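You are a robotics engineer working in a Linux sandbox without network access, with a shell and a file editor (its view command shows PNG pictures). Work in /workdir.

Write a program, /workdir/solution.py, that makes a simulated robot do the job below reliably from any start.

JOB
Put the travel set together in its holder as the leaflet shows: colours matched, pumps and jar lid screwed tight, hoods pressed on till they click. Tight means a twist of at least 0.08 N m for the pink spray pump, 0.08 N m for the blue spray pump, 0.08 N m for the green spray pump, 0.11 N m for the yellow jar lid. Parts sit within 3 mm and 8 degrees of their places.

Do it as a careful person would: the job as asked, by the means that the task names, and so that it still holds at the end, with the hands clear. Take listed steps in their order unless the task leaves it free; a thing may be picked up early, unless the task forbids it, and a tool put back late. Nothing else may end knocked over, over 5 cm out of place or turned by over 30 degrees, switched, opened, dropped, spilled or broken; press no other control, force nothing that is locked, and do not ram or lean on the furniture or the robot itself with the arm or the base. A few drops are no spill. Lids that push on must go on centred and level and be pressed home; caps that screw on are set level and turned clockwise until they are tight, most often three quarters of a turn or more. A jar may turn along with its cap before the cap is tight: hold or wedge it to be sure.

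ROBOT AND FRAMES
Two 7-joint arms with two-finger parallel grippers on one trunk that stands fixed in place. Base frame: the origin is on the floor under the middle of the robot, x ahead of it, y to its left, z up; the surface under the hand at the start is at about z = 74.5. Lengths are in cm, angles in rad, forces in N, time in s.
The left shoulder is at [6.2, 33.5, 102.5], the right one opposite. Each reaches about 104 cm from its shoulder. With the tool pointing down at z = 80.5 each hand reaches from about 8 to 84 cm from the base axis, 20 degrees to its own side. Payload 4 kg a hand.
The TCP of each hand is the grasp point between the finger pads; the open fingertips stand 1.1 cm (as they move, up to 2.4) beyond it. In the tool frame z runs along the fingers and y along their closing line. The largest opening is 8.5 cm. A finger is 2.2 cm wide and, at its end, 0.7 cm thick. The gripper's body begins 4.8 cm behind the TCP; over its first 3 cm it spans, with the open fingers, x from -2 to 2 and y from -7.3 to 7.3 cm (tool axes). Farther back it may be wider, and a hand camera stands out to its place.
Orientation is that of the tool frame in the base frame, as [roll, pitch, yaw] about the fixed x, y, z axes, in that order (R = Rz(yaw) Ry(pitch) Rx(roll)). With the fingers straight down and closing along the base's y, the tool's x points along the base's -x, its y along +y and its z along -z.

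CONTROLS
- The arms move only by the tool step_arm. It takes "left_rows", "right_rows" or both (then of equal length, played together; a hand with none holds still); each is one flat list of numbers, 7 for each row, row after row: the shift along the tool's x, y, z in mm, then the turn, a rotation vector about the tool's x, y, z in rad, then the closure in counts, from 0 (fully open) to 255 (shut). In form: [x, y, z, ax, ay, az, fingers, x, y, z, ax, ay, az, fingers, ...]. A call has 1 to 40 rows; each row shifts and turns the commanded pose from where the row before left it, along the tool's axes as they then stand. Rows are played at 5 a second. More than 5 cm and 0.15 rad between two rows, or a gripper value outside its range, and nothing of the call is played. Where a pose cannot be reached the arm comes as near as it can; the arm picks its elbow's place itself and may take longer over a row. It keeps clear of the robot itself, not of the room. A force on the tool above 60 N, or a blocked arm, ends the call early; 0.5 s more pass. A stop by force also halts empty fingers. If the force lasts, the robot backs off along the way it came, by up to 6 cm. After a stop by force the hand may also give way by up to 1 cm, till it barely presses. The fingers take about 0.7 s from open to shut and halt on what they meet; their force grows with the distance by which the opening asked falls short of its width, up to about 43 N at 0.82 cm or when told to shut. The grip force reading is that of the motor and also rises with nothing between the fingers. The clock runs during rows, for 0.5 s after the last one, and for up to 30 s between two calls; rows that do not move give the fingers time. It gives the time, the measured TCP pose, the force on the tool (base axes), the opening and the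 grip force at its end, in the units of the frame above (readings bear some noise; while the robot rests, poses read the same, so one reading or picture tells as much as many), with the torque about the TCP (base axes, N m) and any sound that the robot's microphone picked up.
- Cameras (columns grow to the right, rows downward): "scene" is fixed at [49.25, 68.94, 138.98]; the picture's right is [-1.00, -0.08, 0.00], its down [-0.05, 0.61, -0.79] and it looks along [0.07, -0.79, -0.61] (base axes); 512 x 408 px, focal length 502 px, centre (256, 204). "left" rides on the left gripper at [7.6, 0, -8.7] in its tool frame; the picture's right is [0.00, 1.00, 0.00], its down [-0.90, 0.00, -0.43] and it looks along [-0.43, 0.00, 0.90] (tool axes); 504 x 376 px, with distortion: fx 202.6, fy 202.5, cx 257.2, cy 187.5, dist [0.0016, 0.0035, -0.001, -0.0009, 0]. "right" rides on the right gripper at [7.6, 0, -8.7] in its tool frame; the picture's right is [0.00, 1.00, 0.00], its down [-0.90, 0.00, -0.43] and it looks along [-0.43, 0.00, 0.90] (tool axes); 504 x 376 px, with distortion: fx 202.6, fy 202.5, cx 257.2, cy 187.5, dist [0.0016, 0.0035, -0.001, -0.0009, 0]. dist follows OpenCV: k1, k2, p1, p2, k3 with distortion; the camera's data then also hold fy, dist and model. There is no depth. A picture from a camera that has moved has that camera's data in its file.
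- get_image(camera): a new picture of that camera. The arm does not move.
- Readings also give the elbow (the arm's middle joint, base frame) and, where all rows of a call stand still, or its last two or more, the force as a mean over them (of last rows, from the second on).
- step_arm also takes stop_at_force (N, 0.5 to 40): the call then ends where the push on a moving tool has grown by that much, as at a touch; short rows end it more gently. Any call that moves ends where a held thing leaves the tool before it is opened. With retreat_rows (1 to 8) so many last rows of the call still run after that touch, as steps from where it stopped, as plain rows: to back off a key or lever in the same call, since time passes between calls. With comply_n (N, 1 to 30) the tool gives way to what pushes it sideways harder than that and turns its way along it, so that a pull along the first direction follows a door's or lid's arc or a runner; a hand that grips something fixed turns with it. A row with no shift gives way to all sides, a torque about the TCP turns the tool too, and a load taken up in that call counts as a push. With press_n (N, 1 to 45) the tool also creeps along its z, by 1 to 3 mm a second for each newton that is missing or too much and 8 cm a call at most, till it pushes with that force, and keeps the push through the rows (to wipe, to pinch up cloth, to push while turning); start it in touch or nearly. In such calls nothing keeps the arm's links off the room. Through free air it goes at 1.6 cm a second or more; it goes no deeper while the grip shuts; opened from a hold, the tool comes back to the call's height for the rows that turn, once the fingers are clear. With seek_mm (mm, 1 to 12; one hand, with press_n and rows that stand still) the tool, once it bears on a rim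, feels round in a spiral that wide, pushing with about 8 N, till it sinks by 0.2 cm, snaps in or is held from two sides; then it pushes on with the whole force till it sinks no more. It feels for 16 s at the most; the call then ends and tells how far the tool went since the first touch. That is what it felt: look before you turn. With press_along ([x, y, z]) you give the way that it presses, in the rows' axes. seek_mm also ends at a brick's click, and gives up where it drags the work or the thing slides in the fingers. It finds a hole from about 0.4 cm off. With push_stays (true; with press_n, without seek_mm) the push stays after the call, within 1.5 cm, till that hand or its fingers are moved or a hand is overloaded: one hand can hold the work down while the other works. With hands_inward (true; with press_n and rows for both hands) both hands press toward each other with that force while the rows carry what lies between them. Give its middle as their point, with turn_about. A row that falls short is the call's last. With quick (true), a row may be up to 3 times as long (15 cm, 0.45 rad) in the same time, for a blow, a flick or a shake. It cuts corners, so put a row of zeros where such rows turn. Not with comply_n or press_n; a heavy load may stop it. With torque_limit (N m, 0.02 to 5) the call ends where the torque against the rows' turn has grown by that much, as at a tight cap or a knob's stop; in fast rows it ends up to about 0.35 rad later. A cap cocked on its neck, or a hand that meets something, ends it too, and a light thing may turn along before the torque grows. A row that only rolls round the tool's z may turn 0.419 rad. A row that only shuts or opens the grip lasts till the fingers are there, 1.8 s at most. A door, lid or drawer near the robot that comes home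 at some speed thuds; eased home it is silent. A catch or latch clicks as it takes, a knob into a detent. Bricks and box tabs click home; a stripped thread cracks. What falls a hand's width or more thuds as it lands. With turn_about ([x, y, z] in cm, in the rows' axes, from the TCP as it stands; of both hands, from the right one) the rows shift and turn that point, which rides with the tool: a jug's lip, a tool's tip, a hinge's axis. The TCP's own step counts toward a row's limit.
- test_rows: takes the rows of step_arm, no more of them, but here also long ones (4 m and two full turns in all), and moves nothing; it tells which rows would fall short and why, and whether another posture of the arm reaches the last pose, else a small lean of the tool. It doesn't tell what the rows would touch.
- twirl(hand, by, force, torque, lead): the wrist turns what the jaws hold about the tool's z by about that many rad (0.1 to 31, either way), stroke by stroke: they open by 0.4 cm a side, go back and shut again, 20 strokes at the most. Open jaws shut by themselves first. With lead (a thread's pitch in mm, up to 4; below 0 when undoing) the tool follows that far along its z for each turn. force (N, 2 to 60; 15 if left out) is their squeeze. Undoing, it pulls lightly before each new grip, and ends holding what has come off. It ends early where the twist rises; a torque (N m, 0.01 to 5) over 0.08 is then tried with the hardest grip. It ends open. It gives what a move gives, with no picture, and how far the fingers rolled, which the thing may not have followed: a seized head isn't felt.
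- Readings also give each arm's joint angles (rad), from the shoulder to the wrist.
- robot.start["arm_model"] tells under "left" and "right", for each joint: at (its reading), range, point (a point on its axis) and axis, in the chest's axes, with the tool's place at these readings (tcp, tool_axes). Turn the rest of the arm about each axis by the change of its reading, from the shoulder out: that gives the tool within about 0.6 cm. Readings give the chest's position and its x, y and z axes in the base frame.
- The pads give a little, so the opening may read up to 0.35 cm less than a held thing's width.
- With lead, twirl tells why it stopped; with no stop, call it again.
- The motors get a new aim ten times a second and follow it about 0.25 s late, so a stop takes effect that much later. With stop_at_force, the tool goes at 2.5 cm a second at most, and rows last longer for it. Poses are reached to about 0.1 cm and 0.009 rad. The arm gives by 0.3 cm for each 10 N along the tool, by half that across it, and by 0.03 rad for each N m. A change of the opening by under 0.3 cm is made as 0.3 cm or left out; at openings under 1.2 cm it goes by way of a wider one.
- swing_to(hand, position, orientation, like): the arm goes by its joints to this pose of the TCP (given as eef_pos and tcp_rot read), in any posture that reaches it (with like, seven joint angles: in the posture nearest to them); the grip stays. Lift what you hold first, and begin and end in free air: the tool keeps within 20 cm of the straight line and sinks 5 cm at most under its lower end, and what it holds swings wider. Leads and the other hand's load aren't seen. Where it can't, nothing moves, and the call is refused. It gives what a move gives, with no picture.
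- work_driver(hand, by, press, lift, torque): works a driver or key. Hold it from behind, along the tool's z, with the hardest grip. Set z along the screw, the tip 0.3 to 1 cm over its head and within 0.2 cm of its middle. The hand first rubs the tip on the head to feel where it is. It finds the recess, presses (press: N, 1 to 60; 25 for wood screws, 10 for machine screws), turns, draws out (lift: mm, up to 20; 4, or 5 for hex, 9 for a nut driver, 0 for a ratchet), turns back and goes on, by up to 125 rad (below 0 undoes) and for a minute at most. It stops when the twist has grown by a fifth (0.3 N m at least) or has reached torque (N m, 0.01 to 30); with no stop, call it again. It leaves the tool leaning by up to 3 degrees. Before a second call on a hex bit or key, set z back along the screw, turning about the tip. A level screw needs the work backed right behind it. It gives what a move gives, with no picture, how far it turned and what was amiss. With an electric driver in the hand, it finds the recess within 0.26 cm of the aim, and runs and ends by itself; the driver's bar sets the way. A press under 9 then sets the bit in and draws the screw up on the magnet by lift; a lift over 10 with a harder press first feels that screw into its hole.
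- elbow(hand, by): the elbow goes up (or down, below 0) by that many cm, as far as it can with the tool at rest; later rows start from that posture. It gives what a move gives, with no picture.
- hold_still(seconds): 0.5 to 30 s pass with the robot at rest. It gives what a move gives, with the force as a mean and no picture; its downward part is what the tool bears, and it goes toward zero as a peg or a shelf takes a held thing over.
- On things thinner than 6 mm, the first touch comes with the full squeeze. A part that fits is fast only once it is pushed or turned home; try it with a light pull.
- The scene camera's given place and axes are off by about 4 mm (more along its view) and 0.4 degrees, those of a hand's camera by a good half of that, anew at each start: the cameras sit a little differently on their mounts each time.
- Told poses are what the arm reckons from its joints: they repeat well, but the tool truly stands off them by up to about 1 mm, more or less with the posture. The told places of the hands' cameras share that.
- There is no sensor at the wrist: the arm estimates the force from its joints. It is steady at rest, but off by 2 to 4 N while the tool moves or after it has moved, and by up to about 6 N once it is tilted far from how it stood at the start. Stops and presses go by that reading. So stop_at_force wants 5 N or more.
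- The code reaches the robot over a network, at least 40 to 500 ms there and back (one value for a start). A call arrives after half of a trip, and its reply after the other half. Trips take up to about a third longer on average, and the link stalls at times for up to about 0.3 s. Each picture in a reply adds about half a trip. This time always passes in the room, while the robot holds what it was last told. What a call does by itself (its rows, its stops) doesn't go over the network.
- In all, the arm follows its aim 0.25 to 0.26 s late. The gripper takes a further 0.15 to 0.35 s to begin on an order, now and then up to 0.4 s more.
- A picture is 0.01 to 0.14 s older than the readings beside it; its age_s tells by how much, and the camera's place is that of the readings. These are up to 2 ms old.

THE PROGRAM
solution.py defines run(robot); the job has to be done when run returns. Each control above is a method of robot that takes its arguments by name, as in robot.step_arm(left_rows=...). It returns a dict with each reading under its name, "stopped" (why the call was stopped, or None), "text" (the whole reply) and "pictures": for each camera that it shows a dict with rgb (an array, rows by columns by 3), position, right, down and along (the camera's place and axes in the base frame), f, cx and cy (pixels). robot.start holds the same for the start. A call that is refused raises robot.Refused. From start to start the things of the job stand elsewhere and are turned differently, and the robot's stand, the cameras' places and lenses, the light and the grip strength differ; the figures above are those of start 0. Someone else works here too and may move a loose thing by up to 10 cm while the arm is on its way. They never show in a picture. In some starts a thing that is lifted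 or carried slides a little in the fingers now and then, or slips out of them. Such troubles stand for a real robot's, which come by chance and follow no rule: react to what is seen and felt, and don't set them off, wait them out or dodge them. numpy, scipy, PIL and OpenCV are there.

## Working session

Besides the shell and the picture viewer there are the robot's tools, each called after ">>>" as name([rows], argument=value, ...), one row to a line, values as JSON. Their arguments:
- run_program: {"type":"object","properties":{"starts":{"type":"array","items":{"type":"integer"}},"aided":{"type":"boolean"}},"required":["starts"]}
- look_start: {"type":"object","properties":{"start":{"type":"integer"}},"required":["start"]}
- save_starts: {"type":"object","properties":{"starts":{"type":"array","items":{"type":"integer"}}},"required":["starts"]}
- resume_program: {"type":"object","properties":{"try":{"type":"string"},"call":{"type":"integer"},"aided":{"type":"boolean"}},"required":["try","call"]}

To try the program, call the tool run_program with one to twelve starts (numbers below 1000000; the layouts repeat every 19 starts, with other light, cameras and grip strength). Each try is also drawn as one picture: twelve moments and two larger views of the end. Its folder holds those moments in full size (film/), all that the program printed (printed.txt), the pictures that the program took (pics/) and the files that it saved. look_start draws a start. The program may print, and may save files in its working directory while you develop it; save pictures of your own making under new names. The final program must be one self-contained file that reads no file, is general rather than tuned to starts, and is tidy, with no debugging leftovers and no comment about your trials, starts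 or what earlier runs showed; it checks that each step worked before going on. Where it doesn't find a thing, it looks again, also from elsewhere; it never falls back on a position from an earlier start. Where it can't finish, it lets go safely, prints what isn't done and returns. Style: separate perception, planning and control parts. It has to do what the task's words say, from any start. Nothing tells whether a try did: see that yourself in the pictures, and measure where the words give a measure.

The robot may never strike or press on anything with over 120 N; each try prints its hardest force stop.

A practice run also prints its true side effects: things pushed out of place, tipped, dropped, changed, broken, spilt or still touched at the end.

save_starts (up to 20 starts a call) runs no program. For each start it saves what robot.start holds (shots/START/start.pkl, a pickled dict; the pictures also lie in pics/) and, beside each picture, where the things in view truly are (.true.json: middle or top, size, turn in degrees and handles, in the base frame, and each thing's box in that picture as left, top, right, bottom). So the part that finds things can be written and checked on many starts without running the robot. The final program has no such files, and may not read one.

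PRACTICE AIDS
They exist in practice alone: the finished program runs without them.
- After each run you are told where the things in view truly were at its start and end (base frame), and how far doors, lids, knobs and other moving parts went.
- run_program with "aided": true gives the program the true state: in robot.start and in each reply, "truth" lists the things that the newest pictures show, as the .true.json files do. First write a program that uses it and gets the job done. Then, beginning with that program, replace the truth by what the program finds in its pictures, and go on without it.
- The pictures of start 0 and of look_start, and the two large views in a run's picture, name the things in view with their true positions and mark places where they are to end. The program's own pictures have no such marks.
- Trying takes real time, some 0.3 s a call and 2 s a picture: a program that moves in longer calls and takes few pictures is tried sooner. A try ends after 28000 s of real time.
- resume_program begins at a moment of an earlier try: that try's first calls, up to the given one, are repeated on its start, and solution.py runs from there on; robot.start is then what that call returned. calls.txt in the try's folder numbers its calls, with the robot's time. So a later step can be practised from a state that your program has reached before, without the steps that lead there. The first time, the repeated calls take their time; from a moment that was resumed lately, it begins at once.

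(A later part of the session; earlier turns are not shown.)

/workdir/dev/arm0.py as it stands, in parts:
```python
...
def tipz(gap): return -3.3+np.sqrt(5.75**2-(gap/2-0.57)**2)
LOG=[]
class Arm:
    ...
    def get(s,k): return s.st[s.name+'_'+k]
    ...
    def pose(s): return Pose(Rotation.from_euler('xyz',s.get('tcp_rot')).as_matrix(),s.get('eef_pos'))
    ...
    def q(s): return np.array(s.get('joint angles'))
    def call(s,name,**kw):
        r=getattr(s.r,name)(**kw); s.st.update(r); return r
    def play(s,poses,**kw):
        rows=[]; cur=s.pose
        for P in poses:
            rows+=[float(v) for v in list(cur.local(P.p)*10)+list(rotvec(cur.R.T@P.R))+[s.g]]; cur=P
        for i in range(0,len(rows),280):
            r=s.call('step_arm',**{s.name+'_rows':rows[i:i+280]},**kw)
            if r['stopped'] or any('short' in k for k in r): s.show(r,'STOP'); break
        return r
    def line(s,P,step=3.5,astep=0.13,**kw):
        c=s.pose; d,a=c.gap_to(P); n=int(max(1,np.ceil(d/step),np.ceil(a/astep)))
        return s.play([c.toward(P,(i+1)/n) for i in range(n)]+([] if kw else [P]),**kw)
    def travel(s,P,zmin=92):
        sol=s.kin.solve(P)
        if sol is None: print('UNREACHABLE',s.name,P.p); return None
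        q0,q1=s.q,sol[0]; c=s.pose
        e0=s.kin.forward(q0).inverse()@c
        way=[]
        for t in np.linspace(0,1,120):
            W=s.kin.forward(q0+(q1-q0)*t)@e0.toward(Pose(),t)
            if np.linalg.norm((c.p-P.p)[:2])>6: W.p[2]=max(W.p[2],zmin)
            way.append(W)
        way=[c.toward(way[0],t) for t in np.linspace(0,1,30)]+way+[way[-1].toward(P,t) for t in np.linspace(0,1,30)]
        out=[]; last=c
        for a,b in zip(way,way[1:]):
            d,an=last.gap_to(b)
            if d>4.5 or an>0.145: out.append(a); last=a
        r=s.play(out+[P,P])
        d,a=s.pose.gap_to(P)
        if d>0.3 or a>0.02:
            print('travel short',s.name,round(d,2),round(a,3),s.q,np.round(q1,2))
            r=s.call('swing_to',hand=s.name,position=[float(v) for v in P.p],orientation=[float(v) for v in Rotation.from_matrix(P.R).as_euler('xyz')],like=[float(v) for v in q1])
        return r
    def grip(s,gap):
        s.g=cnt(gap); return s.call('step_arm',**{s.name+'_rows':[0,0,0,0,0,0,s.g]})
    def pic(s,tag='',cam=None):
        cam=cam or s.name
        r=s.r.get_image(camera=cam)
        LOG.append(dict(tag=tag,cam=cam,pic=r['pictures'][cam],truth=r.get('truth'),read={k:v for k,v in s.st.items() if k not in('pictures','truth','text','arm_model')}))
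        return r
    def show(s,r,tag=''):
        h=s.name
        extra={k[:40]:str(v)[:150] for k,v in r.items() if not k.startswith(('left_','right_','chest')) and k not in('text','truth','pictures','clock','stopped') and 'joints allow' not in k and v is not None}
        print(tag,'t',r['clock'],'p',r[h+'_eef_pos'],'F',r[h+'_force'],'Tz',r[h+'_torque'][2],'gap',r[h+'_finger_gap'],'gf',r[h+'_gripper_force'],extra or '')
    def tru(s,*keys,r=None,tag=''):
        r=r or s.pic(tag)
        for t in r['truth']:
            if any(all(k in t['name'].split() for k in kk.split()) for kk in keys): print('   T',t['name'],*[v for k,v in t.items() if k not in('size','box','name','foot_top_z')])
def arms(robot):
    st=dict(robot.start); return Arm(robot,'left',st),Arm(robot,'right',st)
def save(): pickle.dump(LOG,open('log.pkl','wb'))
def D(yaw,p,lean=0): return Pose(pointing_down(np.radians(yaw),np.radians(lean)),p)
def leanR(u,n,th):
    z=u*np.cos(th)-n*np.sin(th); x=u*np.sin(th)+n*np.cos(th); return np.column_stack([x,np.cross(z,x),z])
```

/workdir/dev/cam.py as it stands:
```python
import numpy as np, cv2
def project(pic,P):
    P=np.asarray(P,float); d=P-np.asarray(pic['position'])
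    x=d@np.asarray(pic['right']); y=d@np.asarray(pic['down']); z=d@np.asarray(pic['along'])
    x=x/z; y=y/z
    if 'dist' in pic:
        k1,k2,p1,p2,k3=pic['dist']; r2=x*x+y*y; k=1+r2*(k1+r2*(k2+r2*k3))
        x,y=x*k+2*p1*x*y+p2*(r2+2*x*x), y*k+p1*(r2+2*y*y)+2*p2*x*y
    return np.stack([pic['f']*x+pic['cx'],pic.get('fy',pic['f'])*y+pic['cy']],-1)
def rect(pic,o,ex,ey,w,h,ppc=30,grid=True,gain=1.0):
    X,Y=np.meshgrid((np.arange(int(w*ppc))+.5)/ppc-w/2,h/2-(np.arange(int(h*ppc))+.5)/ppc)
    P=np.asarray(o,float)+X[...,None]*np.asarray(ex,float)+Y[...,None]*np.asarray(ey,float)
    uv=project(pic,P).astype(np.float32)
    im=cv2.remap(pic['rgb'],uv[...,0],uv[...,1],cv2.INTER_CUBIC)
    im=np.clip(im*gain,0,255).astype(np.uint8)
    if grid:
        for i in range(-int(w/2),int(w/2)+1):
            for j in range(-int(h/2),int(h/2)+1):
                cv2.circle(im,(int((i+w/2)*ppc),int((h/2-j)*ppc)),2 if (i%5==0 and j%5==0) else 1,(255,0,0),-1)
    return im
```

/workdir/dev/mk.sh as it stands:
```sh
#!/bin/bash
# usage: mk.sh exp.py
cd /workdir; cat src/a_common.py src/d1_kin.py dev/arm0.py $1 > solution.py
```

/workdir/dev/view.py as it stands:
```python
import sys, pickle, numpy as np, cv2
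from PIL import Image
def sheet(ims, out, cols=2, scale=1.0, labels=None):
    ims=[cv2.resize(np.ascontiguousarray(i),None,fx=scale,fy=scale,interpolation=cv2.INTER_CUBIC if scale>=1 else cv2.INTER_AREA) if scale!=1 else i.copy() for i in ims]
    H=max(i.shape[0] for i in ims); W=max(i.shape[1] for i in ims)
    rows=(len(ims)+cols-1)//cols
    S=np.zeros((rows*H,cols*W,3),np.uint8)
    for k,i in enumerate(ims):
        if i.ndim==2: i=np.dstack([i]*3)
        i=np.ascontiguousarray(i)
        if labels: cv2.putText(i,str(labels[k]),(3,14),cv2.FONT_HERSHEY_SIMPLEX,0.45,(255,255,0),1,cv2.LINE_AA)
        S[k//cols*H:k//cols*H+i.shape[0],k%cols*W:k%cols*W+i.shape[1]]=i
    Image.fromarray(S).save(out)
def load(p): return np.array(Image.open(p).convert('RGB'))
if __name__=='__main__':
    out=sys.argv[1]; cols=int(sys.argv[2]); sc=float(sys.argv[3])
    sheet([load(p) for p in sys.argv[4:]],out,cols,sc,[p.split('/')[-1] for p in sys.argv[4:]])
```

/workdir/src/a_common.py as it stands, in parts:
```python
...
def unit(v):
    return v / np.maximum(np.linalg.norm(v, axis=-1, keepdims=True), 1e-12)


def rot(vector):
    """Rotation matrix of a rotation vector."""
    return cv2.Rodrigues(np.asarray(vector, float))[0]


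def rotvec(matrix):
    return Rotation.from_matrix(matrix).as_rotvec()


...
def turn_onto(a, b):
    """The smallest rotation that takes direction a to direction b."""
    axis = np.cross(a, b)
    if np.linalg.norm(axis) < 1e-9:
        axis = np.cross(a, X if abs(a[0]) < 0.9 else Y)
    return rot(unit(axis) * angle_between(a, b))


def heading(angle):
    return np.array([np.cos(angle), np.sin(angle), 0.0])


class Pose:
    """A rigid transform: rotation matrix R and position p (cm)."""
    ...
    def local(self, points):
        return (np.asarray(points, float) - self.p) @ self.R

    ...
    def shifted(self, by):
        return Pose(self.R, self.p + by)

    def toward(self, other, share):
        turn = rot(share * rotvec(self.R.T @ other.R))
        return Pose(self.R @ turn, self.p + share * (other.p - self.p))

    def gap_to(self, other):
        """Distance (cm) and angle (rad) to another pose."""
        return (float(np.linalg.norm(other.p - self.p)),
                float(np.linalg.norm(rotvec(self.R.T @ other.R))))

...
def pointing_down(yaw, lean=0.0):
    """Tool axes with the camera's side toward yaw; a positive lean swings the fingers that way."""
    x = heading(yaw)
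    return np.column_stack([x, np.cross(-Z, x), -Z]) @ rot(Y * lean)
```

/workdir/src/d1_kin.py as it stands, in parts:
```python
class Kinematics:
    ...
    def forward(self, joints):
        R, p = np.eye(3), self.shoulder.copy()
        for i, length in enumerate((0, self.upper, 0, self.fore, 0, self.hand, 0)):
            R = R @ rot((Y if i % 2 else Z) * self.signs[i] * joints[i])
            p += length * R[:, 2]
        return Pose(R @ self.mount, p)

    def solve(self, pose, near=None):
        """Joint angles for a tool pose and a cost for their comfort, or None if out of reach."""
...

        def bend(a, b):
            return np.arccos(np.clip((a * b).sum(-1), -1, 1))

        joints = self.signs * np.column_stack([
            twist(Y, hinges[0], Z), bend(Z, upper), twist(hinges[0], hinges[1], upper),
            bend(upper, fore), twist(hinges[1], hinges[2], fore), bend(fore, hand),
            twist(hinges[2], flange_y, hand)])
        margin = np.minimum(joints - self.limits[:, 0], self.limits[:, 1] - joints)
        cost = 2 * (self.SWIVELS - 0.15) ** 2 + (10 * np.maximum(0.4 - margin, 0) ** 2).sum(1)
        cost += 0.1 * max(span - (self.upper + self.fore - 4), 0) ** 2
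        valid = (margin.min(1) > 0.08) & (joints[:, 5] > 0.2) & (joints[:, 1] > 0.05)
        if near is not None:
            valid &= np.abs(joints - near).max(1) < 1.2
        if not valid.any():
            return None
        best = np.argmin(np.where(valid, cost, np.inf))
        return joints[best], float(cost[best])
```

>>> resume_program(try="007_start0", call=80, aided=true)

```text
start 0: the program ran to its end; ended at 233 s after 29 calls; force stops 0; side effects: tv green bottle is still touched; tv green pump is still touched; picture: runs/010_start0/film.png
truly, at the start (base frame, cm): travel set holder middle [54.0, -9.0, 75.8], turned -96.0 degrees; pink travel bottle middle [44.2, 9.8, 78.7], turned 131.0 degrees; blue travel bottle middle [59.9, 9.9, 79.5], turned 178.0 degrees; green travel bottle middle [53.6, 10.0, 79.5], turned -66.0 degrees; yellow travel jar middle [59.2, 26.9, 77.4], turned 166.0 degrees; pink spray pump middle [41.7, -36.8, 75.8], turned -19.0 degrees; pink pump hood middle [54.1, -29.2, 76.6], turned -121.0 degrees; blue spray pump middle [53.2, -38.8, 76.6], turned -66.0 degrees; blue pump hood middle [50.1, -46.3, 76.6], turned -33.0 degrees; green spray pump middle [42.8, -42.7, 75.8], turned 104.0 degrees; green pump hood middle [46.6, -27.1, 75.7], turned -169.0 degrees; yellow jar lid middle [48.4, 19.9, 75.6], turned 31.0 degrees; pump rack middle [55.6, -38.5, 78.2], turned -83.0 degrees; bottle board middle [59.1, 17.8, 74.9], turned -98.0 degrees
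truly, at the end (base frame, cm): travel set holder middle [54.0, -9.0, 75.8], turned -96.0 degrees; pink travel bottle middle [54.8, -0.3, 79.2], turned 84.0 degrees; blue travel bottle middle [59.9, 9.9, 79.5], turned 178.0 degrees; green travel bottle middle [53.8, -11.0, 79.2], turned -96.0 degrees; yellow travel jar middle [53.2, -17.3, 77.1], turned 174.0 degrees; pink pump hood middle [54.1, -29.2, 76.6], turned -121.0 degrees; blue pump hood middle [50.1, -46.3, 76.6], turned -33.0 degrees; green spray pump middle [53.8, -11.0, 80.9], turned -158.0 degrees; green pump hood middle [46.6, -27.1, 75.7], turned -169.0 degrees; yellow jar lid middle [48.4, 19.9, 75.6], turned 31.0 degrees; pump rack middle [55.6, -38.5, 78.2], turned -83.0 degrees; bottle board middle [59.1, 17.8, 74.9], turned -98.0 degrees; travel set leaflet middle [91.1, -8.4, 87.8], turned -100.0 degrees
grip t 207.3 p [53.77, -11.11, 84.66] F [-0.1, 2.0, -0.5] Tz 0.06 gap 2.52 gf 42.4 
hold -96 bot -96 pump -83 rel 13 z 80.9
press t 209.2 p [53.86, -11.05, 84.62] F [-2.4, 0.4, 13.1] Tz 0.03 gap 2.52 gf 43.0 
26.30 hold -96 bot -96 pump -86 rel 10 z 80.9 13.9 0.03  []
23.03 hold -96 bot -96 pump -90 rel 6 z 80.9 10.5 -0.02  []
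19.71 hold -96 bot -96 pump -93 rel 3 z 80.9 13.1 -0.08  []
16.21 hold -96 bot -96 pump -97 rel -1 z 80.9 12.8 -0.06  []
12.66 hold -96 bot -96 pump -100 rel -4 z 80.9 15.1 -0.08  []
9.40 hold -96 bot -96 pump -103 rel -7 z 80.9 12.6 -0.02  []
6.02 hold -96 bot -96 pump -107 rel -11 z 80.9 10.0 -0.02  []
2.41 hold -96 bot -96 pump -110 rel -14 z 80.9 12.6 -0.02  []
-0.80 hold -96 bot -96 pump -113 rel -17 z 80.9 12.3 -0.06  []
-4.30 hold -96 bot -96 pump -117 rel -21 z 80.9 12.6 -0.07  []
-8.02 hold -96 bot -96 pump -121 rel -25 z 80.9 13.7 -0.05  []
-11.29 hold -96 bot -96 pump -124 rel -28 z 80.9 12.5 0.07  []
-14.78 hold -96 bot -96 pump -127 rel -31 z 80.9 10.7 0.17  []
-18.11 hold -96 bot -96 pump -131 rel -35 z 80.9 12.3 0.07  []
-21.60 hold -96 bot -96 pump -134 rel -38 z 80.9 12.3 0.11  []
-25.10 hold -96 bot -96 pump -138 rel -42 z 80.9 11.3 0.17  []
-28.48 hold -96 bot -96 pump -141 rel -45 z 80.9 11.8 0.22  []
-31.68 hold -96 bot -96 pump -144 rel -48 z 80.9 9.2 0.2  []
-35.18 hold -96 bot -96 pump -148 rel -52 z 80.9 12.0 0.2  []
-38.73 hold -96 bot -96 pump -151 rel -55 z 80.9 12.8 0.17  []
-42.06 hold -96 bot -96 pump -154 rel -58 z 80.9 12.3 0.13  []
-45.72 hold -96 bot -96 pump -158 rel -62 z 80.9 11.5 0.17  []
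```

```bash
cd /workdir; tail -1 runs/010_start0/calls.txt; cat > dev/e5.py <<'EOF'
START=0
def ya(r):
    T={t['name']:t for t in r['truth']}
    try: return 'h %d b %d p %d rel %d z %.1f'%(T['travel set holder']['yaw'],T['green travel bottle']['yaw'],T['green spray pump']['yaw'],(T['green spray pump']['yaw']-T['green travel bottle']['yaw']+180)%360-180,T['green spray pump']['centre'][2])
    except KeyError: return '?'
def ex(r): return {k[:30]:str(v)[:60] for k,v in r.items() if not k.startswith(('left_','right_','chest')) and k not in('text','truth','pictures','clock','stopped') and 'joints allow' not in k and v is not None} or ''
def run(robot):
    L,R=arms(robot)
    R.grip(3.8); R.line(D(30,[53.8,-11.05,85.1])); R.line(D(30,[53.8,-11.05,85.1]))
    R.show(R.grip(0),'grip'); print(ya(R.pic()))
    R.show(R.call('step_arm',right_rows=[0,0,0,0,0,0,255]*5,press_n=15),'press')
    for i in range(24):
        r=R.call('step_arm',right_rows=[0,0,0,0,0,0.03 if i>7 else 0.015,255]*2,press_n=15); print('%.1f %s'%(np.degrees(R.pose.yaw),ya(r)),r['right_force'][2],r['right_torque'][2],ex(r))
EOF
dev/mk.sh dev/e5.py
```

```text
109 233.2 s step_arm
```

>>> resume_program(try="010_start0", call=109, aided=true)

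```text
start 0: the program ran to its end; ended at 269 s after 30 calls; force stops 0; side effects: tv green bottle is still touched; tv green pump is still touched; picture: runs/011_start0/film.png
truly, at the start (base frame, cm): travel set holder middle [54.0, -9.0, 75.8], turned -96.0 degrees; pink travel bottle middle [44.2, 9.8, 78.7], turned 131.0 degrees; blue travel bottle middle [59.9, 9.9, 79.5], turned 178.0 degrees; green travel bottle middle [53.6, 10.0, 79.5], turned -66.0 degrees; yellow travel jar middle [59.2, 26.9, 77.4], turned 166.0 degrees; pink spray pump middle [41.7, -36.8, 75.8], turned -19.0 degrees; pink pump hood middle [54.1, -29.2, 76.6], turned -121.0 degrees; blue spray pump middle [53.2, -38.8, 76.6], turned -66.0 degrees; blue pump hood middle [50.1, -46.3, 76.6], turned -33.0 degrees; green spray pump middle [42.8, -42.7, 75.8], turned 104.0 degrees; green pump hood middle [46.6, -27.1, 75.7], turned -169.0 degrees; yellow jar lid middle [48.4, 19.9, 75.6], turned 31.0 degrees; pump rack middle [55.6, -38.5, 78.2], turned -83.0 degrees; bottle board middle [59.1, 17.8, 74.9], turned -98.0 degrees
truly, at the end (base frame, cm): travel set holder middle [54.0, -8.9, 75.8], turned -96.0 degrees; pink travel bottle middle [54.9, -0.3, 79.2], turned 84.0 degrees; blue travel bottle middle [59.9, 9.9, 79.5], turned 178.0 degrees; green travel bottle middle [53.8, -11.0, 79.2], turned -99.0 degrees; yellow travel jar middle [53.2, -17.2, 77.1], turned 174.0 degrees; pink pump hood middle [54.1, -29.2, 76.6], turned -121.0 degrees; blue pump hood middle [50.1, -46.3, 76.6], turned -33.0 degrees; green spray pump middle [53.8, -11.0, 80.9], turned -162.0 degrees; green pump hood middle [46.6, -27.1, 75.7], turned -169.0 degrees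; yellow jar lid middle [48.4, 19.9, 75.6], turned 31.0 degrees; pump rack middle [55.6, -38.5, 78.2], turned -83.0 degrees; bottle board middle [59.1, 17.8, 74.9], turned -98.0 degrees; travel set leaflet middle [91.1, -8.4, 87.8], turned -100.0 degrees
grip t 240.7 p [53.82, -11.04, 85.06] F [2.1, 1.0, -1.1] Tz -0.06 gap 2.52 gf 42.7 
h -96 b -95 p -156 rel -61 z 80.9
press t 242.7 p [53.88, -11.02, 85.06] F [-2.2, -0.7, 15.3] Tz -0.03 gap 2.52 gf 42.7 
28.5 h -96 b -97 p -158 rel -61 z 80.9 16.5 0.07 
27.0 h -96 b -97 p -160 rel -63 z 80.9 14.9 0.13 
25.5 h -96 b -97 p -161 rel -64 z 80.9 16.4 0.25 
23.7 h -96 b -98 p -162 rel -64 z 80.9 15.5 0.27 
22.2 h -96 b -98 p -162 rel -64 z 80.9 12.1 0.48 
20.4 h -96 b -99 p -162 rel -63 z 80.9 14.6 0.43 
18.8 h -96 b -99 p -162 rel -63 z 80.9 15.1 0.43 
17.0 h -96 b -99 p -162 rel -63 z 80.9 13.3 0.43 
13.4 h -96 b -99 p -162 rel -63 z 80.9 14.3 0.18 
9.9 h -96 b -99 p -162 rel -63 z 80.9 15.3 0.19 
6.4 h -96 b -99 p -162 rel -63 z 80.9 14.5 0.16 
3.2 h -96 b -99 p -162 rel -63 z 80.9 13.6 0.28 
-0.1 h -96 b -99 p -162 rel -63 z 80.9 12.3 0.48 
-3.3 h -96 b -99 p -162 rel -63 z 80.9 15.2 0.47 
-7.2 h -96 b -99 p -162 rel -63 z 80.9 13.4 0.39 
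-10.8 h -96 b -99 p -162 rel -63 z 80.9 14.5 0.28 
-13.7 h -96 b -99 p -162 rel -63 z 80.9 15.3 0.42 
-17.7 h -96 b -99 p -162 rel -63 z 80.9 15.2 0.4 
-21.1 h -96 b -99 p -162 rel -63 z 80.9 13.8 0.39 
-24.2 h -96 b -99 p -162 rel -63 z 80.9 15.6 0.35 
-27.5 h -96 b -99 p -162 rel -63 z 80.9 15.8 0.46 
-31.0 h -96 b -99 p -162 rel -63 z 80.9 16.2 0.59 
-34.5 h -96 b -99 p -162 rel -63 z 80.9 15.9 0.51 
-37.8 h -96 b -99 p -162 rel -63 z 80.9 16.1 0.48
```

```bash
cd /workdir; tail -1 runs/011_start0/calls.txt; cat > dev/e6.py <<'EOF'
START=0
def ex(r): return {k[:30]:str(v)[:60] for k,v in r.items() if not k.startswith(('left_','right_','chest')) and k not in('text','truth','pictures','clock','stopped') and 'joints allow' not in k and v is not None} or ''
def run(robot):
    L,R=arms(robot)
    print(R.pose.p)
    R.grip(3.8); R.line(R.pose.shifted(12*Z)); R.pic('tight')
    u=heading(np.radians(-79)); c=np.array([46.6,-27.1,75.7])
    th=np.radians(45); Rg=leanR(u,Z,th)
    tip=c+Z*(-0.95+0.78)+u*(0.78-0.4)
    G=Pose(Rg,tip-Rg[:,2]*tipz(2.4))
    R.travel(G.shifted(14*Z),zmin=97); R.pic('pre'); R.line(G.shifted(4*Z)); R.pic('pre'); R.line(G,step=1.5)
    R.show(R.grip(0),'grip'); R.tru('green hood',tag='grip')
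    R.line(G.shifted(18*Z)); R.tru('green hood',tag='lift')
    off=G.local(c)
    R2=leanR(-Z,heading(np.radians(-160)),th)
    top=np.array([53.8,-11.0,85.75])
    tgt=lambda dz: Pose(R2,top+Z*dz-R2@off)
    R.travel(tgt(8),zmin=95); R.line(tgt(2.2)); R.tru('green hood','green spray',tag='over')
    R.show(R.line(tgt(-1.5),step=0.2,stop_at_force=6),'in'); R.tru('green hood','green spray',tag='in')
    R.grip(3.6); R.tru('green hood','green spray',tag='rel')
    P=R.pose; R.line(P.shifted(-4*P.axis)); R.line(R.pose.shifted(6*Z))
    R.travel(D(-6,top+9*Z)); R.grip(0); R.tru('green hood','green spray',tag='top')
    R.show(R.line(D(-6,top+1.5*Z),step=0.5,stop_at_force=6),'touch'); R.tru('green hood','green spray')
    for f in [4,8,12,16,20,26,32,40]:
        r=R.call('step_arm',right_rows=[0,0,0,0,0,0,255]*4,press_n=f); R.show(r,'press %d'%f); R.tru('green hood',r=r)
    R.line(R.pose.shifted(8*Z)); R.tru('green hood','green spray',tag='done'); R.pic('s','scene')
    save()
EOF
dev/mk.sh dev/e6.py
```

```text
139 269.1 s step_arm
```

>>> resume_program(try="011_start0", call=139, aided=true)

```text
start 0: the program ran to its end; ended at 328 s after 37 calls; force stops 0; side effects: none; picture: runs/012_start0/film.png
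truly, at the start (base frame, cm): travel set holder middle [54.0, -9.0, 75.8], turned -96.0 degrees; pink travel bottle middle [44.2, 9.8, 78.7], turned 131.0 degrees; blue travel bottle middle [59.9, 9.9, 79.5], turned 178.0 degrees; green travel bottle middle [53.6, 10.0, 79.5], turned -66.0 degrees; yellow travel jar middle [59.2, 26.9, 77.4], turned 166.0 degrees; pink spray pump middle [41.7, -36.8, 75.8], turned -19.0 degrees; pink pump hood middle [54.1, -29.2, 76.6], turned -121.0 degrees; blue spray pump middle [53.2, -38.8, 76.6], turned -66.0 degrees; blue pump hood middle [50.1, -46.3, 76.6], turned -33.0 degrees; green spray pump middle [42.8, -42.7, 75.8], turned 104.0 degrees; green pump hood middle [46.6, -27.1, 75.7], turned -169.0 degrees; yellow jar lid middle [48.4, 19.9, 75.6], turned 31.0 degrees; pump rack middle [55.6, -38.5, 78.2], turned -83.0 degrees; bottle board middle [59.1, 17.8, 74.9], turned -98.0 degrees
truly, at the end (base frame, cm): travel set holder middle [54.0, -8.9, 75.8], turned -96.0 degrees; pink travel bottle middle [54.9, -0.3, 79.2], turned 84.0 degrees; blue travel bottle middle [59.9, 9.9, 79.5], turned 178.0 degrees; green travel bottle middle [53.9, -11.0, 79.2], turned -96.0 degrees; yellow travel jar middle [53.2, -17.2, 77.1], turned 174.0 degrees; pink spray pump middle [41.7, -36.8, 75.8], turned -19.0 degrees; pink pump hood middle [54.1, -29.2, 76.6], turned -121.0 degrees; blue spray pump middle [53.2, -38.8, 76.6], turned -66.0 degrees; blue pump hood middle [50.1, -46.3, 76.6], turned -33.0 degrees; green spray pump middle [53.9, -11.0, 80.9], turned -159.0 degrees; green pump hood middle [53.9, -11.0, 85.1], turned 54.0 degrees; yellow jar lid middle [48.4, 19.9, 75.6], turned 31.0 degrees; bottle board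 middle [59.1, 17.8, 74.9], turned -98.0 degrees; pump rack middle [55.6, -38.5, 78.2], turned -83.0 degrees; travel set leaflet middle [91.1, -8.4, 87.8], turned -100.0 degrees
w 18 (right hand)': "the force on the tool changed by as much as was asked; the commanded pose now lies on the row's line, as far along as the tool got"}
in t 297.6 p [52.33, -11.48, 86.62] F [0.1, 1.0, 2.5] Tz -0.03 gap 2.32 gf 43.1 {'stopped in row 18 (right hand)': "the force on the tool changed by as much as was asked; the commanded pose now lies on the row's line, as far along as the tool got"}
   T green spray pump [53.8, -11.0, 80.9] -161.0 1
   T green pump hood [53.8, -10.9, 85.2] 57.0 0
   T green spray pump [53.8, -11.0, 80.9] -161.0 0
   T green pump hood [53.8, -11.0, 85.2] 54.0 0
   T green spray pump [53.8, -11.0, 80.9] -161.0 0
   T green pump hood [53.8, -11.0, 85.2] 54.0 0
STOP t 313.9 p [53.86, -11.01, 88.86] F [1.1, 0.6, 2.5] Tz -0.19 gap 0.0 gf 32.6 {'stopped in row 14 (right hand)': "the force on the tool changed by as much as was asked; the commanded pose now lies on the row's line, as far along as the tool got"}
touch t 313.9 p [53.86, -11.01, 88.86] F [1.1, 0.6, 2.5] Tz -0.19 gap 0.0 gf 32.6 {'stopped in row 14 (right hand)': "the force on the tool changed by as much as was asked; the commanded pose now lies on the row's line, as far along as the tool got"}
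   T green spray pump [53.8, -11.0, 80.9] -161.0 0
   T green pump hood [53.8, -11.0, 85.2] 54.0 0
press 4 t 315.6 p [53.87, -10.99, 88.85] F [0.9, 0.5, 3.8] Tz -0.18 gap 0.0 gf 32.9 
   T green pump hood [53.8, -11.0, 85.2] 54.0 0
press 8 t 317.1 p [53.91, -10.96, 88.83] F [-0.2, -0.1, 8.5] Tz -0.19 gap 0.0 gf 33.1 
   T green pump hood [53.9, -11.0, 85.2] 54.0 1
press 12 t 318.6 p [53.9, -10.94, 88.8] F [-0.2, -0.5, 11.5] Tz -0.18 gap 0.0 gf 32.6 
   T green pump hood [53.9, -11.0, 85.2] 54.0 1
press 16 t 320.1 p [53.91, -10.87, 88.74] F [-0.4, 0.8, 15.6] Tz -0.18 gap 0.0 gf 32.9 
   T green pump hood [53.9, -11.0, 85.1] 54.0 3
press 20 t 321.6 p [53.89, -10.95, 88.7] F [-1.9, -0.1, 19.7] Tz -0.16 gap 0.0 gf 32.9 {'heard': 'snap'}
   T green pump hood [53.9, -11.0, 85.1] 54.0 1
press 26 t 323.1 p [53.93, -10.9, 88.68] F [-3.1, -0.7, 26.2] Tz -0.13 gap 0.0 gf 33.5 
   T green pump hood [53.9, -10.9, 85.1] 54.0 1
press 32 t 324.5 p [54.0, -10.87, 88.68] F [-4.6, -1.4, 32.7] Tz -0.13 gap 0.0 gf 33.3 
   T green pump hood [54.0, -10.9, 85.1] 54.0 1
press 40 t 326.0 p [54.01, -10.86, 88.67] F [-6.7, -1.3, 40.1] Tz -0.15 gap 0.0 gf 32.4 
   T green pump hood [54.0, -10.9, 85.1] 54.0 1
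   T green spray pump [53.9, -11.0, 80.9] -159.0 0
   T green pump hood [53.9, -11.0, 85.1] 54.0 0
```

```bash
cd /workdir; tail -1 runs/012_start0/calls.txt; cat > dev/e7.py <<'EOF'
START=0
def ex(r): return {k[:30]:str(v)[:50] for k,v in r.items() if not k.startswith(('left_','right_','chest')) and k not in('text','truth','pictures','clock','stopped') and 'joints allow' not in k and v is not None} or ''
def ya(r):
    T={t['name']:t for t in r['truth']}
    try: return 'h %d j %d l %d z %.1f tilt %d'%(T['travel set holder']['yaw'],T['yellow travel jar']['yaw'],T['yellow jar lid']['yaw'],T['yellow jar lid']['centre'][2],T['yellow jar lid']['tilt'])
    except KeyError: return '?'
def run(robot):
    L,R=arms(robot)
    R.travel(D(-6,[40,-40,100]))
    c=np.array([48.4,19.9,75.6])
    Rg=pointing_down(np.radians(172),np.radians(-12)); G=Pose(Rg,c+Rg[:,2]*(0.3-tipz(4.2)))
    L.grip(5.6); L.travel(G.shifted(-8*G.axis)); L.line(G,step=1.5); L.show(L.grip(0),'grip'); L.line(G.shifted(14*Z)); L.tru('lid',tag='lid')
    j=np.array([53.2,-17.2,79.3]); zoff=tipz(4.2)-0.3
    L.travel(D(-96+40,j+Z*14),zmin=95); L.line(D(-56,j+Z*(zoff+1.8))); L.tru('lid','yellow travel',tag='over')
    L.line(D(-56,j+Z*(zoff-1.2)),step=0.2,stop_at_force=6); print(L.pose.p); L.tru('lid','yellow travel',tag='on')
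    for i in range(12):
        L.grip(0)
        L.call('step_arm',left_rows=[0,0,0,0,0,0,255]*3,press_n=12); t0=L.get('torque')[2]
        r=L.call('step_arm',left_rows=[0,0,0,0,0,0.07,255]*20,press_n=12,torque_limit=0.2)
        print(i,'yaw %.0f z %.2f'%(np.degrees(L.pose.yaw),L.pose.p[2]),ya(r),L.get('force'),t0,L.get('torque')[2],ex(r))
        L.grip(5.2); z=L.pose.p[2]; L.line(D(-56,[j[0],j[1],z]))
    L.line(L.pose.shifted(10*Z)); L.tru('lid','yellow travel',tag='end')
    save()
EOF
dev/mk.sh dev/e7.py
```

```text
176 328.0 s get_image
```

>>> resume_program(try="012_start0", call=174, aided=true)

```text
start 0: the program ran to its end; ended at 444 s after 74 calls; force stops 0; side effects: none; picture: runs/013_start0/film.png
truly, at the start (base frame, cm): travel set holder middle [54.0, -9.0, 75.8], turned -96.0 degrees; pink travel bottle middle [44.2, 9.8, 78.7], turned 131.0 degrees; blue travel bottle middle [59.9, 9.9, 79.5], turned 178.0 degrees; green travel bottle middle [53.6, 10.0, 79.5], turned -66.0 degrees; yellow travel jar middle [59.2, 26.9, 77.4], turned 166.0 degrees; pink spray pump middle [41.7, -36.8, 75.8], turned -19.0 degrees; pink pump hood middle [54.1, -29.2, 76.6], turned -121.0 degrees; blue spray pump middle [53.2, -38.8, 76.6], turned -66.0 degrees; blue pump hood middle [50.1, -46.3, 76.6], turned -33.0 degrees; green spray pump middle [42.8, -42.7, 75.8], turned 104.0 degrees; green pump hood middle [46.6, -27.1, 75.7], turned -169.0 degrees; yellow jar lid middle [48.4, 19.9, 75.6], turned 31.0 degrees; pump rack middle [55.6, -38.5, 78.2], turned -83.0 degrees; bottle board middle [59.1, 17.8, 74.9], turned -98.0 degrees
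truly, at the end (base frame, cm): travel set holder middle [54.1, -9.0, 75.8], turned -96.0 degrees; pink travel bottle middle [55.0, -0.4, 79.2], turned 84.0 degrees; blue travel bottle middle [59.9, 9.9, 79.5], turned 178.0 degrees; green travel bottle middle [54.0, -11.1, 79.2], turned -96.0 degrees; yellow travel jar middle [53.3, -17.3, 77.1], turned 176.0 degrees; pink spray pump middle [41.7, -36.8, 75.8], turned -19.0 degrees; pink pump hood middle [54.1, -29.2, 76.6], turned -121.0 degrees; blue spray pump middle [53.2, -38.8, 76.6], turned -66.0 degrees; blue pump hood middle [50.1, -46.3, 76.6], turned -33.0 degrees; green spray pump middle [54.0, -11.1, 80.9], turned -159.0 degrees; green pump hood middle [54.0, -11.1, 85.1], turned 54.0 degrees; yellow jar lid middle [53.3, -17.3, 79.4], turned -56.0 degrees; pump rack middle [55.6, -38.5, 78.2], turned -83.0 degrees; bottle board middle [59.1, 17.8, 74.9], turned -98.0 degrees; travel set leaflet middle [91.1, -8.4, 87.8], turned -100.0 degrees
 
   T yellow jar lid [48.4, 19.9, 89.5] 30.0 12
   T yellow travel jar [53.2, -17.2, 77.1] 174.0 0
   T yellow jar lid [53.3, -17.1, 80.9] 162.0 1
STOP t 348.9 p [53.23, -17.17, 81.57] F [0.2, 0.0, 1.4] Tz 0.15 gap 4.17 gf 42.4 {'stopped in row 11 (left hand)': "the force on the tool changed by as much as was asked; the commanded pose now lies on the row's line, as far along as the tool got"}
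[ 53.23 -17.17  81.57]
   T yellow travel jar [53.3, -17.2, 77.2] 174.0 0
   T yellow jar lid [53.3, -17.2, 79.6] 162.0 0
0 yaw -136 z 81.47 h -96 j 174 l 82 z 79.5 tilt 0 [-0.1, 1.0, 11.6] 0.17 0.22 
1 yaw -61 z 80.65 h -96 j 176 l 77 z 79.5 tilt 0 [-0.4, 1.5, 2.0] 0.02 -0.08 {'stopped in row 3 (left hand)': 'the torque grew by the amount asked; the commanded'}
2 yaw -111 z 80.67 h -96 j 174 l 22 z 79.4 tilt 0 [1.2, 0.0, 0.5] 0.09 0.06 {'stopped in row 15 (left hand)': 'the torque grew by the amount asked; the commanded'}
3 yaw -77 z 80.66 h -96 j 175 l 1 z 79.4 tilt 0 [-0.2, 1.0, 0.9] 0.1 0.0 {'stopped in row 7 (left hand)': 'the torque grew by the amount asked; the commanded'}
4 yaw -60 z 80.66 h -96 j 176 l -3 z 79.4 tilt 0 [-0.4, 2.1, 0.8] -0.05 -0.01 {'stopped in row 3 (left hand)': 'the torque grew by the amount asked; the commanded'}
5 yaw -59 z 80.65 h -96 j 176 l -7 z 79.4 tilt 0 [-0.3, 1.9, -1.1] 0.14 0.0 {'stopped in row 3 (left hand)': 'the torque grew by the amount asked; the commanded'}
6 yaw -68 z 80.67 h -96 j 175 l -20 z 79.4 tilt 0 [0.1, 1.5, 1.0] 0.04 0.04 {'stopped in row 4 (left hand)': 'the torque grew by the amount asked; the commanded'}
7 yaw -66 z 80.67 h -96 j 175 l -31 z 79.4 tilt 0 [0.4, 0.8, 0.1] -0.08 0.07 {'stopped in row 3 (left hand)': 'the torque grew by the amount asked; the commanded'}
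8 yaw -66 z 80.66 h -96 j 175 l -41 z 79.4 tilt 0 [-0.2, 1.2, -0.4] -0.07 0.13 {'stopped in row 3 (left hand)': 'the torque grew by the amount asked; the commanded'}
9 yaw -58 z 80.67 h -96 j 175 l -43 z 79.4 tilt 0 [0.1, 1.0, 0.0] 0.05 0.07 {'stopped in row 3 (left hand)': 'the torque grew by the amount asked; the commanded'}
10 yaw -59 z 80.68 h -96 j 175 l -47 z 79.4 tilt 0 [-0.1, 2.5, 0.7] 0.1 -0.05 {'stopped in row 3 (left hand)': 'the torque grew by the amount asked; the commanded'}
11 yaw -65 z 80.68 h -96 j 176 l -56 z 79.4 tilt 0 [-1.2, 1.7, 1.7] 0.02 -0.12 {'stopped in row 4 (left hand)': 'the torque grew by the amount asked; the commanded'}
   T yellow travel jar [53.3, -17.3, 77.1] 176.0 0
   T yellow jar lid [53.3, -17.3, 79.4] -56.0 0
```

```bash
cd /workdir; sed -n 175,190p runs/013_start0/calls.txt | tr '\n' ';'; cat > dev/e7.py <<'EOF'
START=0
def ex(r): return [k[:17] for k,v in r.items() if not k.startswith(('left_','right_','chest')) and k not in('text','truth','pictures','clock','stopped') and 'joints allow' not in k and v is not None] or ''
def ya(r):
    T={t['name']:t for t in r['truth']}
    try: return 'h %d j %d l %d z %.1f'%(T['travel set holder']['yaw'],T['yellow travel jar']['yaw'],T['yellow jar lid']['yaw'],T['yellow jar lid']['centre'][2])
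    except KeyError: return '?'
def run(robot):
    L,R=arms(robot)
    j=np.array([53.23,-17.17,79.3]); L.pic()
    # free-air false stops with the other arm
    for lim in [0.15,0.2,0.25,0.3]:
        n=0
        for k in range(4):
            r=R.call('step_arm',right_rows=[0,0,0,0,0,0.1,0]*15,torque_limit=lim); n+=bool(r['stopped'])
            R.line(D(-6+20*k,[40+k,-40,100-k]))
        print(lim,'false',n)
    for i in range(9):
        zs=[L.pose.p[2]]
        L.grip(0); zs.append(L.pose.p[2])
        L.call('step_arm',left_rows=[0,0,0,0,0,0,255]*3,press_n=12); zs.append(L.pose.p[2])
        r=L.call('step_arm',left_rows=[0,0,0,0,0,0.07,255]*20,press_n=12,torque_limit=0.35); zs.append(L.pose.p[2])
        s='%d yaw %.0f %s F %s Tz %s %s'%(i,np.degrees(L.pose.yaw),ya(r),L.get('force')[2],L.get('torque')[2],ex(r))
        L.call('hold_still',seconds=0.5); s+=' F2 %s'%L.get('force')[2]
        L.grip(5.2); zs.append(L.pose.p[2]); z=81.6-0.04*i; L.line(D(-56,[j[0],j[1],z]))
        print(s,np.round(zs,2))
    L.line(L.pose.shifted(10*Z)); L.tru('lid','yellow travel',tag='end')
    save()
EOF
dev/mk.sh dev/e7.py
```

```text
175 330.2 s step_arm;176 331.5 s step_arm;177 333.2 s step_arm;178 335.4 s step_arm;179 337.4 s step_arm;180 339.2 s step_arm;181 339.4 s get_image;182 344.1 s step_arm;183 345.8 s step_arm;184 346.0 s get_image;185 348.9 s step_arm;186 349.1 s get_image;187 350.0 s step_arm;188 351.3 s step_arm;189 356.0 s step_arm;190 357.7 s step_arm;
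```

>>> resume_program(try="013_start0", call=186, aided=true)

```text
start 0: the program ran to its end; ended at 576 s after 89 calls; force stops 0; side effects: none; picture: runs/014_start0/film.png
truly, at the start (base frame, cm): travel set holder middle [54.0, -9.0, 75.8], turned -96.0 degrees; pink travel bottle middle [44.2, 9.8, 78.7], turned 131.0 degrees; blue travel bottle middle [59.9, 9.9, 79.5], turned 178.0 degrees; green travel bottle middle [53.6, 10.0, 79.5], turned -66.0 degrees; yellow travel jar middle [59.2, 26.9, 77.4], turned 166.0 degrees; pink spray pump middle [41.7, -36.8, 75.8], turned -19.0 degrees; pink pump hood middle [54.1, -29.2, 76.6], turned -121.0 degrees; blue spray pump middle [53.2, -38.8, 76.6], turned -66.0 degrees; blue pump hood middle [50.1, -46.3, 76.6], turned -33.0 degrees; green spray pump middle [42.8, -42.7, 75.8], turned 104.0 degrees; green pump hood middle [46.6, -27.1, 75.7], turned -169.0 degrees; yellow jar lid middle [48.4, 19.9, 75.6], turned 31.0 degrees; pump rack middle [55.6, -38.5, 78.2], turned -83.0 degrees; bottle board middle [59.1, 17.8, 74.9], turned -98.0 degrees
truly, at the end (base frame, cm): travel set holder middle [54.1, -9.0, 75.8], turned -96.0 degrees; pink travel bottle middle [54.9, -0.4, 79.2], turned 84.0 degrees; blue travel bottle middle [59.9, 9.9, 79.5], turned 178.0 degrees; green travel bottle middle [54.0, -11.1, 79.2], turned -96.0 degrees; yellow travel jar middle [53.3, -17.3, 77.1], turned 174.0 degrees; pink spray pump middle [41.7, -36.8, 75.8], turned -19.0 degrees; pink pump hood middle [54.1, -29.2, 76.6], turned -121.0 degrees; blue spray pump middle [53.2, -38.8, 76.6], turned -66.0 degrees; blue pump hood middle [50.1, -46.3, 76.6], turned -33.0 degrees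; green spray pump middle [54.0, -11.1, 80.9], turned -159.0 degrees; green pump hood middle [54.0, -11.1, 85.1], turned 54.0 degrees; yellow jar lid middle [53.3, -17.3, 79.1], turned 23.0 degrees; pump rack middle [55.6, -38.5, 78.2], turned -83.0 degrees; travel set leaflet middle [91.1, -8.4, 87.8], turned -100.0 degrees; bottle board middle [59.1, 17.8, 74.9], turned -98.0 degrees
0.15 false 2
0.2 false 0
0.25 false 0
0.3 false 0
0 yaw -136 h -96 j 174 l 82 z 79.5 F 11.7 Tz 0.07  F2 11.2 [81.58 81.58 81.56 81.48 81.48]
1 yaw -136 h -96 j 174 l 3 z 79.4 F 12.2 Tz 0.02  F2 12.2 [80.73 80.77 80.75 80.68 80.69]
2 yaw -82 h -96 j 174 l -23 z 79.4 F 0.5 Tz 0.06 ['stopped in row 8 '] F2 0.0 [80.56 80.66 80.65 80.66 80.66]
3 yaw -136 h -96 j 174 l -103 z 79.3 F 10.4 Tz 0.14  F2 10.7 [81.48 81.49 81.49 81.42 81.41]
4 yaw -113 h -96 j 176 l -159 z 79.3 F 1.2 Tz 0.01 ['stopped in row 16'] F2 0.8 [80.59 80.72 80.71 80.67 80.67]
5 yaw -136 h -96 j 174 l 120 z 79.2 F 12.2 Tz 0.1  F2 12.1 [81.47 81.46 81.44 81.37 81.37]
6 yaw -66 h -96 j 174 l 109 z 79.2 F 1.5 Tz 0.09 ['stopped in row 4 '] F2 0.8 [80.46 80.65 80.65 80.66 80.66]
7 yaw -136 h -96 j 174 l 30 z 79.1 F 12.3 Tz -0.08  F2 12.7 [81.4  81.37 81.37 81.3  81.3 ]
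8 yaw -65 h -96 j 174 l 23 z 79.1 F 1.7 Tz 0.04 ['stopped in row 3 '] F2 1.3 [80.43 80.65 80.65 80.65 80.64]
   T yellow travel jar [53.3, -17.3, 77.1] 174.0 0
   T yellow jar lid [53.3, -17.3, 79.1] 23.0 0
```

```bash
cd /workdir
python3 - <<'EOF'
s=open('/workdir/src/d1_kin.py').read()
s=s.replace("""        margin = np.minimum(joints - self.limits[:, 0], self.limits[:, 1] - joints)
""","""        behind = np.abs(joints[:, 0]) > np.pi / 2
        joints[behind, 1] *= -1
        for i in (0, 2):
            joints[behind, i] -= np.pi * np.sign(joints[behind, i])
        margin = np.minimum(joints - self.limits[:, 0], self.limits[:, 1] - joints)[:, 3:]
""")
s=s.replace(" & (joints[:, 1] > 0.05)","").replace("np.abs(joints - near).max(1) < 1.2","np.abs(joints - near)[:, 3:].max(1) < 1.5")
open('/workdir/src/d1_kin.py','w').write(s)
s=open('/workdir/dev/arm0.py').read()
i=s.index("    def travel"); j=s.index("    def grip")
s=s[:i]+'''    def travel(s,P,zmin=0,quick=False):
        sol=s.kin.solve(P)
        if sol is None: print('UNREACHABLE',s.name,P.p); return None
        q0,q1=s.q,sol[0]; c=s.pose
        tw=0; prev=s.kin.forward(q0)
        for t in np.linspace(0,1,25)[1:]:
            W=s.kin.forward(q0+(q1-q0)*t); tw+=rotvec(prev.R.T@W.R)[2]; prev=W
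        sw=rotvec(turn_onto(c.axis,P.axis)); t0=rotvec((rot(sw)@c.R).T@P.R)[2]
        tw=t0+2*np.pi*np.round((tw-t0)/(2*np.pi))
        way=[]
        for t in np.linspace(0,1,150):
            W=Pose(rot(sw*t)@c.R@rot(Z*tw*t),c.p+(P.p-c.p)*t); W.p[2]=max(W.p[2],zmin); way.append(W)
        way=[c.toward(way[0],t) for t in np.linspace(0,1,30)]+way+[way[-1].toward(P,t) for t in np.linspace(0,1,30)]
        out=[]; last=c; k=2.2 if quick else 1
        for a,b in zip(way,way[1:]):
            d,an=last.gap_to(b)
            if d>4.5*k or an>0.145*k: out.append(a); last=a
        r=s.play(out+[P,P],**({'quick':True} if quick else {}))
        d,a=s.pose.gap_to(P)
        if d>0.5 or a>0.03:
            print('travel short',s.name,round(d,2),round(a,3),s.q,np.round(q1,2))
            s.line(s.pose.shifted(Z*max(0,98-s.pose.p[2])))
            H=P.shifted(Z*max(0,98-P.p[2]))
            try:
                r=s.call('swing_to',hand=s.name,position=[float(v) for v in H.p],orientation=[float(v) for v in Rotation.from_matrix(P.R).as_euler('xyz')],like=[float(v) for v in q1])
                s.line(P)
            except s.r.Refused as e: print('refused',e)
        return r
'''+s[j:]
s=s.replace("if r['stopped'] or any('short' in k for k in r): s.show(r,'STOP'); break","if r['stopped'] or any('reach' in k for k in r): s.show(r,'STOP'); break")
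open('/workdir/dev/arm0.py','w').write(s)
EOF
cat > dev/collect.py <<'EOF'
def views(A,c,z,tag,n=3,out=6,step=110):
    """n views round a target with a vertical tool, ordered for little wrist travel"""
    best=None
    for y0 in range(0,360,15):
        for sg in(1,-1):
            Ps=[];cost=0;q=A.q
            for i in range(n):
                y=np.radians(y0+sg*step*i); got=None
                for o,ln in((out,0),(2,0),(-1,0),(12,12),(-2,-15),(8,-15)):
                    P=Pose(pointing_down(y,np.radians(ln)),np.r_[c[:2],z]+o*heading(y)); sol=A.kin.solve(P)
                    if sol and P.p[0]<72: got=sol; cost+=abs(o-out)*0.3+abs(ln)*0.1; break
                if not got: cost=None; break
                cost+=abs(got[0][6]-q[6])+got[1]; q=got[0]; Ps.append(P)
            if cost is not None and(best is None or cost<best[0]): best=(cost,Ps)
    if best is None: print('no views',tag,A.name); return False
    for P in best[1]: A.travel(P,quick=True); A.pic(tag)
    return True
def run(robot):
    L,R=arms(robot); t0=time.time()
    for A,s in((L,1),(R,-1)): A.travel(D(180,[40,s*42,102]),quick=True)
    for A,s in((L,1),(R,-1)):
        for y,p in((180,[40,s*42,102]),(180+s*20,[43,s*16,102]),(-s*90,[54,s*4,102]),(0,[58,s*32,102])):
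            A.travel(D(y,p),quick=True); A.pic('survey')
        A.travel(D(0,[40,s*45,102]),quick=True)
    print('survey',L.st['clock'],time.time()-t0)
    T={}
    for l in LOG:
        for t in l['truth']: T[t['name']]=t
    for A,s,names in((L,1,['bottle','jar','lid']),(R,-1,['pump','hood'])):
        c=np.array(T['travel set holder']['centre']); c[:2]+=4*unit(A.kin.shoulder-c)[:2]
        views(A,c,88.5,'travel set holder',n=4,out=3,step=80)
        for n,t in sorted(T.items(),key=lambda e:abs(e[1]['centre'][1])):
            if n.split()[-1] in names: views(A,np.array(t['centre']),88,n)
        A.pic('again'); A.travel(D(0,[40,s*45,102]),quick=True)
    print('end',L.st['clock'],time.time()-t0)
    save()
EOF
dev/mk.sh dev/collect.py
```

```text
(no output)
```

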